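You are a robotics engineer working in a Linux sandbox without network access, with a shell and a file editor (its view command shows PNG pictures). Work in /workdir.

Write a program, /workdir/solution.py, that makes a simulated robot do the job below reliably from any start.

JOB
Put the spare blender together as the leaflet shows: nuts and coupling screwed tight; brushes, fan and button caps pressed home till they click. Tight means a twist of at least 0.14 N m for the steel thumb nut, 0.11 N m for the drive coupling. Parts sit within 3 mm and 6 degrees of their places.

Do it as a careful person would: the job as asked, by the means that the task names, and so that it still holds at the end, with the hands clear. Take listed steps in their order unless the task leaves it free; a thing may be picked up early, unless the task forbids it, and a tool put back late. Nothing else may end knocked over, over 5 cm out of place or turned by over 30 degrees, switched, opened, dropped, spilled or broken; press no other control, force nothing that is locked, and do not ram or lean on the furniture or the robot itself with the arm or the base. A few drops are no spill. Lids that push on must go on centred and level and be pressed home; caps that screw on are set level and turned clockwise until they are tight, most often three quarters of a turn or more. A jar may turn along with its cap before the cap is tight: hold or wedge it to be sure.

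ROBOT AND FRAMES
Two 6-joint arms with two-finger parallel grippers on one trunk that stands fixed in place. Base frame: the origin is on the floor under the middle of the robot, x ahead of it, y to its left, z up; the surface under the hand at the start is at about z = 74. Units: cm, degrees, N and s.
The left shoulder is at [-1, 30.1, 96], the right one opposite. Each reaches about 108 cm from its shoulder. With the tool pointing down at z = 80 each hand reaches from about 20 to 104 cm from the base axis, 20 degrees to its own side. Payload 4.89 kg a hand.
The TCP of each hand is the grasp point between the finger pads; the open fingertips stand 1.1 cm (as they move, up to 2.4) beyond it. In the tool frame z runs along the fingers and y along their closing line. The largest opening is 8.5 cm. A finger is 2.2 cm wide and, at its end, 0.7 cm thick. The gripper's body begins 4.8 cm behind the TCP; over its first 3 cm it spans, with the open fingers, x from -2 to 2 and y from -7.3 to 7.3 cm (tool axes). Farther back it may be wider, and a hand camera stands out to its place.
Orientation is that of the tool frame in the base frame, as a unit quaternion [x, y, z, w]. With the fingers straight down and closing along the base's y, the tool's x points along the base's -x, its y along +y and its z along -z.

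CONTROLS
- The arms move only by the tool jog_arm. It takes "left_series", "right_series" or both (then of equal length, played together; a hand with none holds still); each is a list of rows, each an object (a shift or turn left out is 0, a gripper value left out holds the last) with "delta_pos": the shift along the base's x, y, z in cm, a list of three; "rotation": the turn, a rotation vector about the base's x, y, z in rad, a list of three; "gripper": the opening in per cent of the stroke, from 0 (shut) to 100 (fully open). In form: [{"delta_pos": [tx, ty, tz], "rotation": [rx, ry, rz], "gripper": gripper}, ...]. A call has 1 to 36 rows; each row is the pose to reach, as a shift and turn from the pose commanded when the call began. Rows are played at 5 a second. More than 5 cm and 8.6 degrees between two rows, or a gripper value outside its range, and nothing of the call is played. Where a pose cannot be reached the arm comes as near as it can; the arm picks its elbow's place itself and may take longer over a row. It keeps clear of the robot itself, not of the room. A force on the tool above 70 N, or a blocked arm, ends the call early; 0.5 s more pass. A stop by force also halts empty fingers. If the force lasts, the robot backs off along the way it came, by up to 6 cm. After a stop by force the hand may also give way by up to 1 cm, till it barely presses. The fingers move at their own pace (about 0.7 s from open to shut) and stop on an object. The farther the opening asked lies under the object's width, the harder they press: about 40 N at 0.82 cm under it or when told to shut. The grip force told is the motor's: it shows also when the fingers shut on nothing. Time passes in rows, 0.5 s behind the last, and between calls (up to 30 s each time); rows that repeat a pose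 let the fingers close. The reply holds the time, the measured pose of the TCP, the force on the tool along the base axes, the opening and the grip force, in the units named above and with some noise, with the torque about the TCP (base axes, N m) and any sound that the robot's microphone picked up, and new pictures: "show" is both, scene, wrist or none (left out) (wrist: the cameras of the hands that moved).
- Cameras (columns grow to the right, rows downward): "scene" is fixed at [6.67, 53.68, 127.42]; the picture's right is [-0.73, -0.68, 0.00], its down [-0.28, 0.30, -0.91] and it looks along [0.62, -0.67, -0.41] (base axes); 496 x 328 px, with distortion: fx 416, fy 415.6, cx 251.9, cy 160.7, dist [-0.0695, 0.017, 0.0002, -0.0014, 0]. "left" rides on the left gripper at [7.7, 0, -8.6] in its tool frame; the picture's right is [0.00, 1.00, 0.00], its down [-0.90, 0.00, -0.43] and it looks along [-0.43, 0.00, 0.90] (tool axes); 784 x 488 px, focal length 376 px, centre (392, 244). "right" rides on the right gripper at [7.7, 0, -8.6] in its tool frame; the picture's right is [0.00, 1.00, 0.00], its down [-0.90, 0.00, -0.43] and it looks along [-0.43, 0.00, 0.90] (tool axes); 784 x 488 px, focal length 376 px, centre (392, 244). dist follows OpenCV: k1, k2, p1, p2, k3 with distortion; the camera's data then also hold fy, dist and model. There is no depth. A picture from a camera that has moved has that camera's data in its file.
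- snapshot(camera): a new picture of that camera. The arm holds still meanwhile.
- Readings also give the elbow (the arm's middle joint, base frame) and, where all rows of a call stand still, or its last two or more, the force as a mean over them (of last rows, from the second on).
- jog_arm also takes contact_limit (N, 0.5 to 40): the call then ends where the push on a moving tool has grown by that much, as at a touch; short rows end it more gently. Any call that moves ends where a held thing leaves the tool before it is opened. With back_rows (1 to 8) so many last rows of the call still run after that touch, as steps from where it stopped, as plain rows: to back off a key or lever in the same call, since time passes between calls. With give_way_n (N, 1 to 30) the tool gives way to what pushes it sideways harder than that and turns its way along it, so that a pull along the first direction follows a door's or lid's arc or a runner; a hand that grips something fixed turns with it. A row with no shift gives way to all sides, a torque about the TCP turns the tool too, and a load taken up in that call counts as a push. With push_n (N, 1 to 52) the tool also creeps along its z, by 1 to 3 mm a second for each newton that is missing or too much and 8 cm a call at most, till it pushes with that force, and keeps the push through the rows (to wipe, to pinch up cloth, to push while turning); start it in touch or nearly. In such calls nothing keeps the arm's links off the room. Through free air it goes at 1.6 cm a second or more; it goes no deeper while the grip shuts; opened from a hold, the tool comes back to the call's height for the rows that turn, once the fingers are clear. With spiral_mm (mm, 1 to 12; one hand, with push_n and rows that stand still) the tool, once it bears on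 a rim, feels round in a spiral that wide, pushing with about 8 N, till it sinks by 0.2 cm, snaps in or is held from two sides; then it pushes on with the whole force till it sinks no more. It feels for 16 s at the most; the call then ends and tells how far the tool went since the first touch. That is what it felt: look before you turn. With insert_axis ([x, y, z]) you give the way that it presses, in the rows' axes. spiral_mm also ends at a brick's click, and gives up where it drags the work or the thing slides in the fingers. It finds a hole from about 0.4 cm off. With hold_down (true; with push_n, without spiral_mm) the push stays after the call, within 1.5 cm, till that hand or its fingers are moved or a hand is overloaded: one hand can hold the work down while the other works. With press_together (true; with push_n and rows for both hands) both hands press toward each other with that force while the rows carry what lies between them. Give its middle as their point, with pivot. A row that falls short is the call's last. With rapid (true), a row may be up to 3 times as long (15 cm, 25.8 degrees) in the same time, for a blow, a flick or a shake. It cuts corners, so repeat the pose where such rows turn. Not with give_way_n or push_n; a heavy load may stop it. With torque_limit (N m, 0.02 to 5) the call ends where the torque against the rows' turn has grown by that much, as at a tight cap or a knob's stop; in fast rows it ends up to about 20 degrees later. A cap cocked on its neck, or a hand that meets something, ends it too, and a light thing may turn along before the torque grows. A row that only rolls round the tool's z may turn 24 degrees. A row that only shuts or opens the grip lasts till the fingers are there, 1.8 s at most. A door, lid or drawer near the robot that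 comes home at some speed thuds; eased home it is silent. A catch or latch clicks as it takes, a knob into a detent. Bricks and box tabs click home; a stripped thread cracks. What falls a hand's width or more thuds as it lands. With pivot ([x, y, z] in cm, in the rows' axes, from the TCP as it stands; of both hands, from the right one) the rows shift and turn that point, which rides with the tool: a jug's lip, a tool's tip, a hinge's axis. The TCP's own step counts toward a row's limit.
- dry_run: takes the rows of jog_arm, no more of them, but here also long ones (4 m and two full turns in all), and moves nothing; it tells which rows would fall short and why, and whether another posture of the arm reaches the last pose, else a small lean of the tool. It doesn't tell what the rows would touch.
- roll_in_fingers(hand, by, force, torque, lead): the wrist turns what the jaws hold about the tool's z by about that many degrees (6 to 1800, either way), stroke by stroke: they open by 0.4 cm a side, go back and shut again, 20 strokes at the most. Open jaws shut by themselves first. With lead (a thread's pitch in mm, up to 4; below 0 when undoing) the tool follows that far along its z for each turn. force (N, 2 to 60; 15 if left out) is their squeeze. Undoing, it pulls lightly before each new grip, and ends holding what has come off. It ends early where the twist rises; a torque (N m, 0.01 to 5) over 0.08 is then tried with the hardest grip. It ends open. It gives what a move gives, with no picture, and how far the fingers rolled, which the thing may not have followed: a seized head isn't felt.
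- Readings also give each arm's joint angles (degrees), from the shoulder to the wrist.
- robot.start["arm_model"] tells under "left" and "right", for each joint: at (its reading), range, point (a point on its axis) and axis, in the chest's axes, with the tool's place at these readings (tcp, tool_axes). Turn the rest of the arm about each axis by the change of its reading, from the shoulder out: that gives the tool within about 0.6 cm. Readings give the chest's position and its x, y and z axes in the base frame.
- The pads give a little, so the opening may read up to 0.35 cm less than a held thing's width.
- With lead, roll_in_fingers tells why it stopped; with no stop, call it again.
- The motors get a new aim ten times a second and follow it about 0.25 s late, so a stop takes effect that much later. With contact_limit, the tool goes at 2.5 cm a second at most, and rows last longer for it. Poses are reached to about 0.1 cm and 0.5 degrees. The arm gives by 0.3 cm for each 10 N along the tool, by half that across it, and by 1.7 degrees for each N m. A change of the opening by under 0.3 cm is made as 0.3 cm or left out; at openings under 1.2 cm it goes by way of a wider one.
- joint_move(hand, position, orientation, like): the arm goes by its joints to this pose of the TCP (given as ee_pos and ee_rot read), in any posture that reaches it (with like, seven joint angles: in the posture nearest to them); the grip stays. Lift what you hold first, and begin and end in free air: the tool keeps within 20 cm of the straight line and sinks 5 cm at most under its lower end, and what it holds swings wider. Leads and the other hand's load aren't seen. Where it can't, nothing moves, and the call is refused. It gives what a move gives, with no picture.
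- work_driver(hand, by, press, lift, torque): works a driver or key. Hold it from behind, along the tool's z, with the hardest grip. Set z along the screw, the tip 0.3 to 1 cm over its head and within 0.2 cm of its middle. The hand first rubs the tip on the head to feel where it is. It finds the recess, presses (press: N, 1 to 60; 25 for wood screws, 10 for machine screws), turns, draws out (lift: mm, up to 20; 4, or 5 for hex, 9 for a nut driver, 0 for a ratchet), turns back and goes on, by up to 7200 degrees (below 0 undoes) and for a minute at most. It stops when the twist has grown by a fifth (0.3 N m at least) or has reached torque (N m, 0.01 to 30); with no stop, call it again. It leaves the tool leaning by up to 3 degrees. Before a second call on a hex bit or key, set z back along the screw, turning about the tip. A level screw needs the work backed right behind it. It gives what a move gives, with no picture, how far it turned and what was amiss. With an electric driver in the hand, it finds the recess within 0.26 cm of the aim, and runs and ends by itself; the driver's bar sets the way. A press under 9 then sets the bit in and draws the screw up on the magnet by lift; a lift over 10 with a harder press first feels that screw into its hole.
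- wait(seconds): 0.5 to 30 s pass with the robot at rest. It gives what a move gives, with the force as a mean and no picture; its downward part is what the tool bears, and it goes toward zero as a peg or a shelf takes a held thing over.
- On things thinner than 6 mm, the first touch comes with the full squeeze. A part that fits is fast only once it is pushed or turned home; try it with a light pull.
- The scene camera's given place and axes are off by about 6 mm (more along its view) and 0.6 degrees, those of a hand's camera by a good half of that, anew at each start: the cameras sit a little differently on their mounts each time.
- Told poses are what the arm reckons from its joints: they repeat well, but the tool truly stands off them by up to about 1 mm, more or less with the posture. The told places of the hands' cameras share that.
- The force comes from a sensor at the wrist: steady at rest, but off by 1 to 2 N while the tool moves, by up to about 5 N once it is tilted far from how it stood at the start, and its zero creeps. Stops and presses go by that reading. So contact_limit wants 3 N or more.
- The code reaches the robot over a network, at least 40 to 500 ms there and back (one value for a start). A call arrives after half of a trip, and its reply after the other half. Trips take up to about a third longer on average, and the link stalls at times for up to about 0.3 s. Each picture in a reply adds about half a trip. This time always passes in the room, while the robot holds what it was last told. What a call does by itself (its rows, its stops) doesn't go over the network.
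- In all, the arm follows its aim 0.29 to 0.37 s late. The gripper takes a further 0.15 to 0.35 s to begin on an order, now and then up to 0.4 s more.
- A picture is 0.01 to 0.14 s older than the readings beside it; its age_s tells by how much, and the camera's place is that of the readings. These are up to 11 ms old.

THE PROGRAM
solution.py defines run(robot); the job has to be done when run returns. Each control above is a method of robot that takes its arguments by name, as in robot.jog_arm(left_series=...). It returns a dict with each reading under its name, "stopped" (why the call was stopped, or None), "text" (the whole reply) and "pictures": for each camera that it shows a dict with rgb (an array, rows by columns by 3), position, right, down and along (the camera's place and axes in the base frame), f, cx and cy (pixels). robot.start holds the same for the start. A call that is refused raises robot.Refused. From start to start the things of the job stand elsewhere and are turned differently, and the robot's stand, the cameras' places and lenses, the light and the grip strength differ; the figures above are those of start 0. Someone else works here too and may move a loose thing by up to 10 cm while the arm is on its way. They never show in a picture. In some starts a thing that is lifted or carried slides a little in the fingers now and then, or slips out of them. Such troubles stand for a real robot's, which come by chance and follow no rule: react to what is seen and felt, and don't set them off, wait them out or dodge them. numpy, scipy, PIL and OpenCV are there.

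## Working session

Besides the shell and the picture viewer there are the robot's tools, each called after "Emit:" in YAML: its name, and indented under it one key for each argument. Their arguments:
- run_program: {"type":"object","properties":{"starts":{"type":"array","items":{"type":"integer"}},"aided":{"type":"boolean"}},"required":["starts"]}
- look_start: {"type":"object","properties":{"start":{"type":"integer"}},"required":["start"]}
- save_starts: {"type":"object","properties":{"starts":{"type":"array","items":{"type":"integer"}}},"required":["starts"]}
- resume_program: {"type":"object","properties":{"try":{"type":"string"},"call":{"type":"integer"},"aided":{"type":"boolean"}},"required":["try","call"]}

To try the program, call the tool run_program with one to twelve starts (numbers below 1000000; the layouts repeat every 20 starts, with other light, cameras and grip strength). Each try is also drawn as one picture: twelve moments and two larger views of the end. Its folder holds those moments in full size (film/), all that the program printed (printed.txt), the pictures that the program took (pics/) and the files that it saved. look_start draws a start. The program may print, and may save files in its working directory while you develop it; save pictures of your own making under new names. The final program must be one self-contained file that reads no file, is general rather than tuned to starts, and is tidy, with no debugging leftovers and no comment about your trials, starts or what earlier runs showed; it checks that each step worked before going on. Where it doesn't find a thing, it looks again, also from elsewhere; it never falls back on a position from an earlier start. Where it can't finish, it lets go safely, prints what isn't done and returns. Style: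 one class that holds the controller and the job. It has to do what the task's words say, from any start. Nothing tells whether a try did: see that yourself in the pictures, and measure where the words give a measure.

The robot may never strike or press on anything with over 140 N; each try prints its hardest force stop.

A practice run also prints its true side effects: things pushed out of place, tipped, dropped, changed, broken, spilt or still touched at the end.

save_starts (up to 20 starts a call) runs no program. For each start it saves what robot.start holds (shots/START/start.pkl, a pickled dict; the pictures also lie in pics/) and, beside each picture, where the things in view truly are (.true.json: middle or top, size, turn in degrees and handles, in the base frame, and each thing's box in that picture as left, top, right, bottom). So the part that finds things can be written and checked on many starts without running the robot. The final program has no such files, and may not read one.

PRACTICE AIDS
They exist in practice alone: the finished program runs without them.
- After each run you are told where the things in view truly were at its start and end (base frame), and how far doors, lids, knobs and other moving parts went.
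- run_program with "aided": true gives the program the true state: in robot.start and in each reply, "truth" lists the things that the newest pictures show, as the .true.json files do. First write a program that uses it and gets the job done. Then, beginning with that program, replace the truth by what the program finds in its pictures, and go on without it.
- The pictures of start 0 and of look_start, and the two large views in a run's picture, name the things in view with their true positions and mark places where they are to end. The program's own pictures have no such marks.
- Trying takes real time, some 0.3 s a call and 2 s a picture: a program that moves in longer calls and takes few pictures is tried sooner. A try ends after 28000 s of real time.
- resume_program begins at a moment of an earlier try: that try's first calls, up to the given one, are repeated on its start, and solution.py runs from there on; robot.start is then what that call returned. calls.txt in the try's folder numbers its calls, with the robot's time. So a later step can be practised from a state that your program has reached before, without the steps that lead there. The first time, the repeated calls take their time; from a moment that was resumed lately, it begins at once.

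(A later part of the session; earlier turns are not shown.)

Emit:
run_program:
  starts: [81,82,83,84,85,86,87,88]
  aided: false

```text
start 81: the program ran to its end; ended at 2587 s after 1024 calls; force stops 1, the hardest at 70 N; side effects: none; picture: runs/038_start81/film.png
truly, at the start (base frame, cm): rubber mount middle [48.2, -1.4, 74.7], turned 164.0 degrees; rubber mount middle [78.5, -14.4, 74.7], turned 56.0 degrees; rubber mount middle [54.5, 2.9, 74.7], turned -176.0 degrees; rubber mount middle [68.1, 16.7, 74.7], turned 54.0 degrees; blender motor middle [47.1, -22.5, 79.2], turned -53.0 degrees; circuit board middle [77.9, -6.9, 77.0], turned -63.0 degrees; capacitor middle [62.3, -7.2, 75.6], turned -107.0 degrees; blender housing middle [86.8, 10.3, 78.6], turned -70.0 degrees; blender deck middle [75.6, -38.1, 75.1], turned -89.0 degrees; shaft seal middle [50.4, -10.5, 74.4], turned 63.0 degrees; carbon brush middle [47.6, 2.8, 74.7], turned -83.0 degrees; carbon brush middle [61.9, -33.1, 74.7], turned 34.0 degrees; cooling fan middle [81.0, -23.8, 74.7], turned -110.0 degrees; steel thumb nut middle [55.0, -51.9, 75.0], turned 111.0 degrees; steel thumb nut middle [67.8, -27.5, 75.0], turned 176.0 degrees; drive coupling middle [50.0, -52.8, 75.0], turned 159.0 degrees
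truly, at the end (base frame, cm): rubber mount middle [68.9, -19.7, 76.3], turned -11.0 degrees; circuit board middle [57.9, -15.4, 78.5], turned -90.0 degrees; blender housing middle [64.0, -17.1, 80.2], turned -91.0 degrees; blender deck middle [63.9, -17.0, 85.9], turned -90.0 degrees; shaft seal middle [66.2, -17.1, 85.8], turned -34.0 degrees; steel thumb nut middle [61.4, -11.5, 86.4], turned -79.0 degrees; steel thumb nut middle [61.4, -22.5, 86.4], turned 103.0 degrees; drive coupling middle [66.2, -17.0, 87.3], turned 161.0 degrees; green button cap middle [58.2, -12.2, 86.1], turned -89.0 degrees; blue button cap middle [58.1, -15.4, 86.1], turned -177.0 degrees; yellow button cap middle [58.1, -18.6, 86.1], turned -107.0 degrees; red button cap middle [58.1, -21.8, 86.1], turned 107.0 degrees; oak stave middle [57.1, 40.8, 78.2], turned -90.0 degrees; oak stave middle [57.1, 36.3, 78.2], turned -90.0 degrees; oak stave middle [57.1, 31.8, 78.2], turned -90.0 degrees; oak stave middle [61.9, 40.8, 78.2], turned -90.0 degrees
Mishap with the nut: the right hand was stopped on its way.
Mishap with the green: the right hand was stopped on its way.
Mishap with the green: the right hand was stopped on its way.
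The blender is put together.

start 82: the program ran to its end; ended at 1573 s after 685 calls; force stops 0; side effects: none; picture: runs/038_start82/film.png
truly, at the start (base frame, cm): rubber mount middle [51.6, 9.9, 74.7], turned -118.0 degrees; rubber mount middle [50.0, -3.9, 74.7], turned 8.0 degrees; rubber mount middle [55.6, 12.0, 74.7], turned 82.0 degrees; rubber mount middle [77.1, -3.1, 74.7], turned -4.0 degrees; blender motor middle [53.8, -32.2, 79.1], turned 91.0 degrees; circuit board middle [73.4, -9.8, 77.0], turned -78.0 degrees; capacitor middle [67.2, -6.2, 75.6], turned 162.0 degrees; blender housing middle [71.2, 8.6, 78.6], turned 178.0 degrees; blender deck middle [73.3, -44.3, 75.1], turned 75.0 degrees; shaft seal middle [41.8, -1.5, 74.4], turned 65.0 degrees; carbon brush middle [50.8, 1.6, 74.7], turned 69.0 degrees; carbon brush middle [51.1, 15.6, 74.7], turned -107.0 degrees; cooling fan middle [76.0, -23.8, 74.7], turned -8.0 degrees; steel thumb nut middle [61.6, -31.9, 75.0], turned -147.0 degrees; steel thumb nut middle [44.7, -42.5, 75.0], turned -94.0 degrees; drive coupling middle [43.7, -21.5, 75.0], turned -64.0 degrees
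truly, at the end (base frame, cm): rubber mount middle [58.5, -19.7, 76.3], turned -21.0 degrees; rubber mount middle [58.5, -14.3, 76.3], turned 16.0 degrees; rubber mount middle [63.9, -14.3, 76.3], turned -100.0 degrees; blender motor middle [61.2, -17.0, 82.1], turned 90.0 degrees; circuit board middle [73.4, -9.8, 77.0], turned -78.0 degrees; capacitor middle [67.2, -6.2, 75.6], turned 162.0 degrees; blender housing middle [71.2, 8.6, 78.6], turned 178.0 degrees; blender deck middle [73.3, -44.3, 75.1], turned 75.0 degrees; shaft seal middle [41.8, -1.5, 74.4], turned 65.0 degrees; carbon brush middle [61.2, -20.4, 80.8], turned -160.0 degrees; carbon brush middle [60.0, -7.7, 75.5], turned 115.0 degrees; cooling fan middle [76.0, -23.8, 74.7], turned -8.0 degrees; steel thumb nut middle [61.6, -31.9, 75.0], turned -147.0 degrees; steel thumb nut middle [44.7, -42.5, 75.0], turned -94.0 degrees; drive coupling middle [43.7, -21.5, 75.0], turned -64.0 degrees; green button cap middle [42.9, -51.2, 74.6], turned -55.0 degrees
Mishap with the brush: the right hand was stopped on its way.
Mishap with the brush: the brush is not to be seen.
Mishap with the brush: the brush is not to be seen.
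Mishap with the brush: the brush is not to be seen.
Mishap with the brush: the brush is not to be seen.
Mishap with the brush: the brush is not to be seen.
Mishap with the brush: the brush is not to be seen.
Mishap with the brush: the brush is not to be seen.
Mishap with the brush: the brush is not to be seen.
Mishap with the brush: the brush is not where it was.
Not finished: the brush could not be put in. Still to be put in: brush, fan, capacitor, board, housing, deck, nut, nut, seal, coupling, green, blue, yellow, red.

start 83: the program ran to its end; ended at 1982 s after 866 calls; force stops 0; side effects: none; picture: runs/038_start83/film.png
truly, at the start (base frame, cm): rubber mount middle [48.6, -17.6, 74.7], turned 161.0 degrees; rubber mount middle [72.6, -6.0, 74.7], turned -129.0 degrees; rubber mount middle [43.0, 7.6, 74.7], turned 161.0 degrees; rubber mount middle [69.7, -28.4, 74.7], turned 112.0 degrees; blender motor middle [80.6, -28.6, 79.2], turned -104.0 degrees; circuit board middle [77.2, -7.0, 77.0], turned -97.0 degrees; capacitor middle [49.5, 13.5, 75.6], turned 134.0 degrees; blender housing middle [75.5, 14.8, 78.6], turned -87.0 degrees; blender deck middle [78.8, -47.3, 75.1], turned -96.0 degrees; shaft seal middle [62.4, 10.9, 74.4], turned 72.0 degrees; carbon brush middle [75.6, 0.9, 74.7], turned 53.0 degrees; carbon brush middle [61.1, 6.0, 74.7], turned 96.0 degrees; cooling fan middle [79.8, -16.9, 74.7], turned -132.0 degrees; steel thumb nut middle [59.8, -34.9, 75.0], turned 37.0 degrees; steel thumb nut middle [57.9, -41.8, 75.0], turned 157.0 degrees; drive coupling middle [50.3, -36.1, 75.0], turned -105.0 degrees
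truly, at the end (base frame, cm): circuit board middle [57.8, -15.4, 78.5], turned -90.0 degrees; blender housing middle [64.0, -17.0, 80.2], turned -90.0 degrees; blender deck middle [64.0, -17.0, 85.9], turned -89.0 degrees; shaft seal middle [66.2, -17.0, 85.8], turned 13.0 degrees; cooling fan middle [66.2, -17.0, 83.3], turned 0.0 degrees; steel thumb nut middle [61.4, -22.5, 86.4], turned -20.0 degrees; steel thumb nut middle [61.3, -11.5, 86.4], turned 102.0 degrees; drive coupling middle [66.2, -17.0, 87.3], turned -153.0 degrees; green button cap middle [58.1, -12.3, 86.1], turned 24.0 degrees; blue button cap middle [58.1, -15.5, 86.1], turned -86.0 degrees; yellow button cap middle [58.2, -18.7, 86.1], turned 112.0 degrees; red button cap middle [58.2, -21.9, 86.1], turned 41.0 degrees; oak stave middle [57.1, 45.3, 78.2], turned -90.0 degrees; oak stave middle [57.1, 40.8, 78.2], turned -90.0 degrees; oak stave middle [57.1, 36.3, 78.2], turned -90.0 degrees; oak stave middle [61.9, 45.3, 78.2], turned -90.0 degrees
The blender is put together.

start 84: the program ran to its end; ended at 2090 s after 903 calls; force stops 0; side effects: none; picture: runs/038_start84/film.png
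truly, at the start (base frame, cm): rubber mount middle [60.6, 1.8, 74.7], turned 82.0 degrees; rubber mount middle [57.4, 13.8, 74.7], turned -38.0 degrees; rubber mount middle [59.6, 10.0, 74.7], turned -124.0 degrees; rubber mount middle [37.6, -7.3, 74.7], turned 100.0 degrees; blender motor middle [75.0, -35.8, 79.1], turned -164.0 degrees; circuit board middle [74.8, -17.3, 77.0], turned -96.0 degrees; capacitor middle [63.9, -4.6, 75.6], turned 137.0 degrees; blender housing middle [72.5, 7.0, 78.6], turned -90.0 degrees; blender deck middle [76.9, -51.7, 75.1], turned -89.0 degrees; shaft seal middle [55.3, 7.0, 74.4], turned 8.0 degrees; carbon brush middle [46.9, -21.0, 74.7], turned -135.0 degrees; carbon brush middle [61.0, -34.2, 74.7], turned 171.0 degrees; cooling fan middle [44.8, -12.2, 74.7], turned -61.0 degrees; steel thumb nut middle [52.6, -38.6, 75.0], turned 93.0 degrees; steel thumb nut middle [41.1, -29.1, 75.0], turned -82.0 degrees; drive coupling middle [66.3, -37.4, 75.0], turned 177.0 degrees
truly, at the end (base frame, cm): blender housing middle [58.9, -21.9, 80.2], turned -91.0 degrees; blender deck middle [59.0, -21.9, 85.9], turned -91.0 degrees; shaft seal middle [61.1, -21.9, 85.8], turned -54.0 degrees; steel thumb nut middle [56.4, -16.4, 86.4], turned 75.0 degrees; steel thumb nut middle [56.2, -27.4, 86.4], turned -83.0 degrees; drive coupling middle [61.1, -22.0, 87.3], turned 41.0 degrees; green button cap middle [53.2, -17.0, 86.1], turned 128.0 degrees; blue button cap middle [53.2, -20.2, 86.1], turned -120.0 degrees; yellow button cap middle [53.1, -23.4, 86.1], turned 66.0 degrees; red button cap middle [53.1, -26.6, 86.2], turned -166.0 degrees; oak stave middle [52.1, 40.2, 78.2], turned -90.0 degrees; oak stave middle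 [52.1, 35.7, 78.2], turned -90.0 degrees; oak stave middle [56.9, 40.2, 78.2], turned -90.0 degrees; oak stave middle [52.1, 31.2, 78.2], turned -90.0 degrees; oak stave middle [56.9, 35.7, 78.2], turned -90.0 degrees; oak stave middle [56.9, 31.2, 78.2], turned -90.0 degrees
Mishap with the fan: the right hand was stopped on its way.
The blender is put together.

start 85: the program ran to its end; ended at 2029 s after 883 calls; force stops 0; side effects: none; picture: runs/038_start85/film.png
truly, at the start (base frame, cm): rubber mount middle [44.3, 1.9, 74.7], turned 134.0 degrees; rubber mount middle [47.9, -11.8, 74.7], turned -134.0 degrees; rubber mount middle [44.2, -16.5, 74.7], turned 91.0 degrees; rubber mount middle [43.9, 9.8, 74.7], turned 38.0 degrees; blender motor middle [74.1, -37.0, 79.2], turned -48.0 degrees; circuit board middle [74.6, -22.6, 77.0], turned -117.0 degrees; capacitor middle [54.2, 12.6, 75.6], turned -25.0 degrees; blender housing middle [77.7, 8.9, 78.6], turned -105.0 degrees; blender deck middle [71.9, -52.1, 75.1], turned -92.0 degrees; shaft seal middle [51.6, -1.1, 74.4], turned -40.0 degrees; carbon brush middle [56.1, -34.9, 74.7], turned -86.0 degrees; carbon brush middle [57.0, 5.3, 74.7], turned -10.0 degrees; cooling fan middle [64.9, -8.8, 74.7], turned -88.0 degrees; steel thumb nut middle [53.8, -57.7, 75.0], turned 105.0 degrees; steel thumb nut middle [47.6, -34.7, 75.0], turned -80.0 degrees; drive coupling middle [63.6, -32.9, 75.0], turned -75.0 degrees
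truly, at the end (base frame, cm): blender housing middle [59.0, -21.9, 80.2], turned -90.0 degrees; blender deck middle [59.0, -21.9, 85.9], turned -90.0 degrees; shaft seal middle [61.2, -21.8, 85.8], turned 21.0 degrees; steel thumb nut middle [56.3, -16.4, 86.4], turned 116.0 degrees; steel thumb nut middle [56.4, -27.4, 86.4], turned -118.0 degrees; drive coupling middle [61.1, -21.9, 87.3], turned 70.0 degrees; green button cap middle [53.2, -17.1, 86.1], turned 57.0 degrees; blue button cap middle [53.2, -20.3, 86.1], turned 58.0 degrees; yellow button cap middle [53.2, -23.5, 86.1], turned 160.0 degrees; red button cap middle [53.2, -26.7, 86.1], turned 52.0 degrees; oak stave middle [52.1, 40.3, 78.2], turned -90.0 degrees; oak stave middle [52.1, 35.8, 78.2], turned -90.0 degrees; oak stave middle [56.9, 40.3, 78.2], turned -90.0 degrees; oak stave middle [52.1, 31.3, 78.2], turned -90.0 degrees; oak stave middle [56.9, 35.8, 78.2], turned -90.0 degrees; oak stave middle [56.9, 31.3, 78.2], turned -90.0 degrees
Mishap with the brush: the brush is not in the fingers.
Mishap with the brush: the brush is not where it was.
The blender is put together.

start 86: the program ran to its end; ended at 1396 s after 853 calls; force stops 0; side effects: none; picture: runs/038_start86/film.png
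truly, at the start (base frame, cm): rubber mount middle [64.4, 4.9, 74.7], turned 100.0 degrees; rubber mount middle [37.0, 3.0, 74.7], turned 119.0 degrees; rubber mount middle [41.6, -19.0, 74.7], turned 73.0 degrees; rubber mount middle [65.1, 1.2, 74.7], turned 23.0 degrees; blender motor middle [69.9, -36.5, 79.2], turned -65.0 degrees; circuit board middle [74.7, -11.6, 77.0], turned -86.0 degrees; capacitor middle [56.0, 6.2, 75.6], turned -39.0 degrees; blender housing middle [81.6, 10.2, 78.6], turned 107.0 degrees; blender deck middle [71.6, -51.6, 75.1], turned -89.0 degrees; shaft seal middle [59.0, 13.5, 74.4], turned -73.0 degrees; carbon brush middle [52.0, -9.7, 74.7], turned 63.0 degrees; carbon brush middle [68.4, -9.0, 74.7], turned 114.0 degrees; cooling fan middle [76.5, -21.2, 74.7], turned -92.0 degrees; steel thumb nut middle [63.5, -5.9, 75.0], turned -18.0 degrees; steel thumb nut middle [73.2, -27.9, 75.0], turned -46.0 degrees; drive coupling middle [57.5, -53.3, 75.0], turned -140.0 degrees
truly, at the end (base frame, cm): rubber mount middle [58.4, -19.4, 76.3], turned 34.0 degrees; rubber mount middle [58.4, -24.8, 76.3], turned 111.0 degrees; blender motor middle [61.1, -22.1, 82.1], turned 90.0 degrees; circuit board middle [52.8, -20.5, 78.5], turned -90.0 degrees; capacitor middle [53.3, -26.6, 77.2], turned -74.0 degrees; blender housing middle [69.4, -10.0, 82.7], turned 94.0 degrees; blender deck middle [71.6, -51.6, 75.1], turned -89.0 degrees; shaft seal middle [59.0, 13.5, 74.4], turned -73.0 degrees; carbon brush middle [61.1, -18.8, 80.8], turned 70.0 degrees; carbon brush middle [61.1, -25.5, 80.9], turned -141.0 degrees; cooling fan middle [61.1, -22.1, 83.3], turned -72.0 degrees; steel thumb nut middle [63.4, -5.8, 75.0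], turned -19.0 degrees; steel thumb nut middle [73.2, -27.9, 75.0], turned -46.0 degrees; drive coupling middle [57.5, -53.3, 75.0], turned -140.0 degrees; green button cap middle [42.6, -29.5, 74.6], turned 5.0 degrees; blue button cap middle [57.9, -34.4, 74.6], turned 50.0 degrees
Mishap with the brush: the right hand was stopped on its way.
Mishap with the housing: the right hand was stopped on its way.
Mishap with the housing: the housing is not to be seen.
Mishap with the housing: the housing is not to be seen.
Mishap with the housing: the housing is not to be seen.
Mishap with the housing: the housing is not to be seen.
Mishap with the housing: the housing is not to be seen.
Mishap with the housing: the housing is not to be seen.
Mishap with the housing: the housing is not to be seen.
Mishap with the housing: the housing is not to be seen.
Mishap with the housing: the housing is not to be seen.
Not finished: the housing could not be put in. Still to be put in: housing, deck, nut, nut, seal, coupling, green, blue, yellow, red.

start 87: the program ran to its end; ended at 2014 s after 796 calls; force stops 0; side effects: none; picture: runs/038_start87/film.png
truly, at the start (base frame, cm): rubber mount middle [70.9, 5.1, 74.7], turned 152.0 degrees; rubber mount middle [58.7, 23.9, 74.7], turned -178.0 degrees; rubber mount middle [44.4, 7.4, 74.7], turned -26.0 degrees; rubber mount middle [69.9, -1.2, 74.7], turned 58.0 degrees; blender motor middle [79.5, -22.2, 79.1], turned -161.0 degrees; circuit board middle [80.3, -5.0, 77.0], turned -78.0 degrees; capacitor middle [62.9, 11.3, 75.6], turned 30.0 degrees; blender housing middle [76.1, 15.0, 78.6], turned -91.0 degrees; blender deck middle [76.9, -48.7, 75.1], turned -89.0 degrees; shaft seal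 middle [51.7, -6.8, 74.4], turned -152.0 degrees; carbon brush middle [58.4, 2.5, 74.7], turned 25.0 degrees; carbon brush middle [74.5, -6.6, 74.7], turned 52.0 degrees; cooling fan middle [47.9, -22.8, 74.7], turned 159.0 degrees; steel thumb nut middle [48.3, -32.7, 75.0], turned 60.0 degrees; steel thumb nut middle [59.0, -39.4, 75.0], turned 12.0 degrees; drive coupling middle [58.0, -53.3, 75.0], turned 49.0 degrees
truly, at the end (base frame, cm): blender motor middle [66.1, -17.0, 82.1], turned -90.0 degrees; circuit board middle [57.8, -15.4, 78.5], turned -90.0 degrees; blender housing middle [63.9, -17.0, 80.2], turned -90.0 degrees; blender deck middle [63.9, -17.1, 85.9], turned -90.0 degrees; steel thumb nut middle [61.4, -22.5, 86.4], turned 84.0 degrees; steel thumb nut middle [61.3, -11.5, 86.4], turned -45.0 degrees; drive coupling middle [66.1, -17.0, 87.3], turned 145.0 degrees; green button cap middle [58.1, -12.3, 86.1], turned 131.0 degrees; blue button cap middle [58.1, -15.5, 86.1], turned 73.0 degrees; yellow button cap middle [58.1, -18.7, 86.2], turned -48.0 degrees; red button cap middle [58.1, -21.9, 86.1], turned -23.0 degrees; oak stave middle [57.1, 45.3, 78.2], turned -90.0 degrees; oak stave middle [57.1, 40.8, 78.2], turned -90.0 degrees; oak stave middle [57.1, 36.3, 78.2], turned -90.0 degrees; oak stave middle [61.9, 45.3, 78.2], turned -90.0 degrees; oak stave middle [57.1, 31.8, 78.2], turned -90.0 degrees
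Mishap with the brush: the brush is not where it was.
The blender is put together.

start 88: the program ran to its end; ended at 2146 s after 855 calls; force stops 0; side effects: none; picture: runs/038_start88/film.png
truly, at the start (base frame, cm): rubber mount middle [57.3, -13.1, 74.7], turned -143.0 degrees; rubber mount middle [82.4, -17.5, 74.7], turned 33.0 degrees; rubber mount middle [52.5, -6.7, 74.7], turned 133.0 degrees; rubber mount middle [80.3, -28.5, 74.7], turned 120.0 degrees; blender motor middle [66.6, -37.8, 79.1], turned -23.0 degrees; circuit board middle [84.2, -10.0, 77.0], turned -98.0 degrees; capacitor middle [78.1, -3.0, 75.6], turned -107.0 degrees; blender housing middle [84.8, 9.4, 78.6], turned 113.0 degrees; blender deck middle [82.5, -51.0, 75.1], turned -90.0 degrees; shaft seal middle [66.1, 13.4, 74.4], turned 70.0 degrees; carbon brush middle [57.3, -29.7, 74.7], turned 165.0 degrees; carbon brush middle [63.7, -11.8, 74.7], turned -122.0 degrees; cooling fan middle [86.7, -26.0, 74.7], turned -16.0 degrees; steel thumb nut middle [68.7, -56.2, 75.0], turned -6.0 degrees; steel thumb nut middle [58.7, -47.4, 75.0], turned -113.0 degrees; drive coupling middle [49.9, -21.4, 75.0], turned 72.0 degrees
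truly, at the end (base frame, cm): rubber mount middle [73.9, -24.8, 76.3], turned -51.0 degrees; circuit board middle [62.8, -20.4, 78.5], turned -90.0 degrees; capacitor middle [63.3, -26.5, 77.2], turned -156.0 degrees; blender housing middle [69.0, -22.0, 80.2], turned 90.0 degrees; blender deck middle [69.0, -22.0, 85.9], turned -90.0 degrees; shaft seal middle [71.2, -22.1, 85.8], turned -66.0 degrees; cooling fan middle [71.2, -22.1, 83.3], turned 105.0 degrees; steel thumb nut middle [66.4, -16.5, 86.4], turned -9.0 degrees; steel thumb nut middle [66.4, -27.5, 86.4], turned -107.0 degrees; drive coupling middle [71.2, -22.1, 87.3], turned 2.0 degrees; green button cap middle [63.2, -17.3, 86.1], turned 6.0 degrees; blue button cap middle [63.2, -20.5, 86.1], turned -87.0 degrees; yellow button cap middle [63.2, -23.7, 86.1], turned 138.0 degrees; red button cap middle [63.2, -26.9, 86.1], turned 77.0 degrees; oak stave middle [62.1, 35.8, 78.2], turned -90.0 degrees; oak stave middle [62.1, 31.3, 78.2], turned -90.0 degrees
The blender is put together.
```

```bash
cd /workdir; ls; ls runs | tail -12; cmp final/solution.py solution.py && echo same; wc -l final/solution.py; cat runs/038_start82/printed.txt; echo ------; cat runs/038_start86/printed.txt; echo -----; cat runs/038_start81/printed.txt
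```

```text
data
dev
final
pics
runs
shots
solution.py
start0
view
036_start79
036_start80
037_start74
037_start77
038_start81
038_start82
038_start83
038_start84
038_start85
038_start86
038_start87
038_start88
same
1722 final/solution.py
Mishap with the brush: the right hand was stopped on its way.
Mishap with the brush: the brush is not to be seen.
Mishap with the brush: the brush is not to be seen.
Mishap with the brush: the brush is not to be seen.
Mishap with the brush: the brush is not to be seen.
Mishap with the brush: the brush is not to be seen.
Mishap with the brush: the brush is not to be seen.
Mishap with the brush: the brush is not to be seen.
Mishap with the brush: the brush is not to be seen.
Mishap with the brush: the brush is not where it was.
Not finished: the brush could not be put in. Still to be put in: brush, fan, capacitor, board, housing, deck, nut, nut, seal, coupling, green, blue, yellow, red.
------
Mishap with the brush: the right hand was stopped on its way.
Mishap with the housing: the right hand was stopped on its way.
Mishap with the housing: the housing is not to be seen.
Mishap with the housing: the housing is not to be seen.
Mishap with the housing: the housing is not to be seen.
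Mishap with the housing: the housing is not to be seen.
Mishap with the housing: the housing is not to be seen.
Mishap with the housing: the housing is not to be seen.
Mishap with the housing: the housing is not to be seen.
Mishap with the housing: the housing is not to be seen.
Mishap with the housing: the housing is not to be seen.
Not finished: the housing could not be put in. Still to be put in: housing, deck, nut, nut, seal, coupling, green, blue, yellow, red.
-----
Mishap with the nut: the right hand was stopped on its way.
Mishap with the green: the right hand was stopped on its way.
Mishap with the green: the right hand was stopped on its way.
The blender is put together.
```

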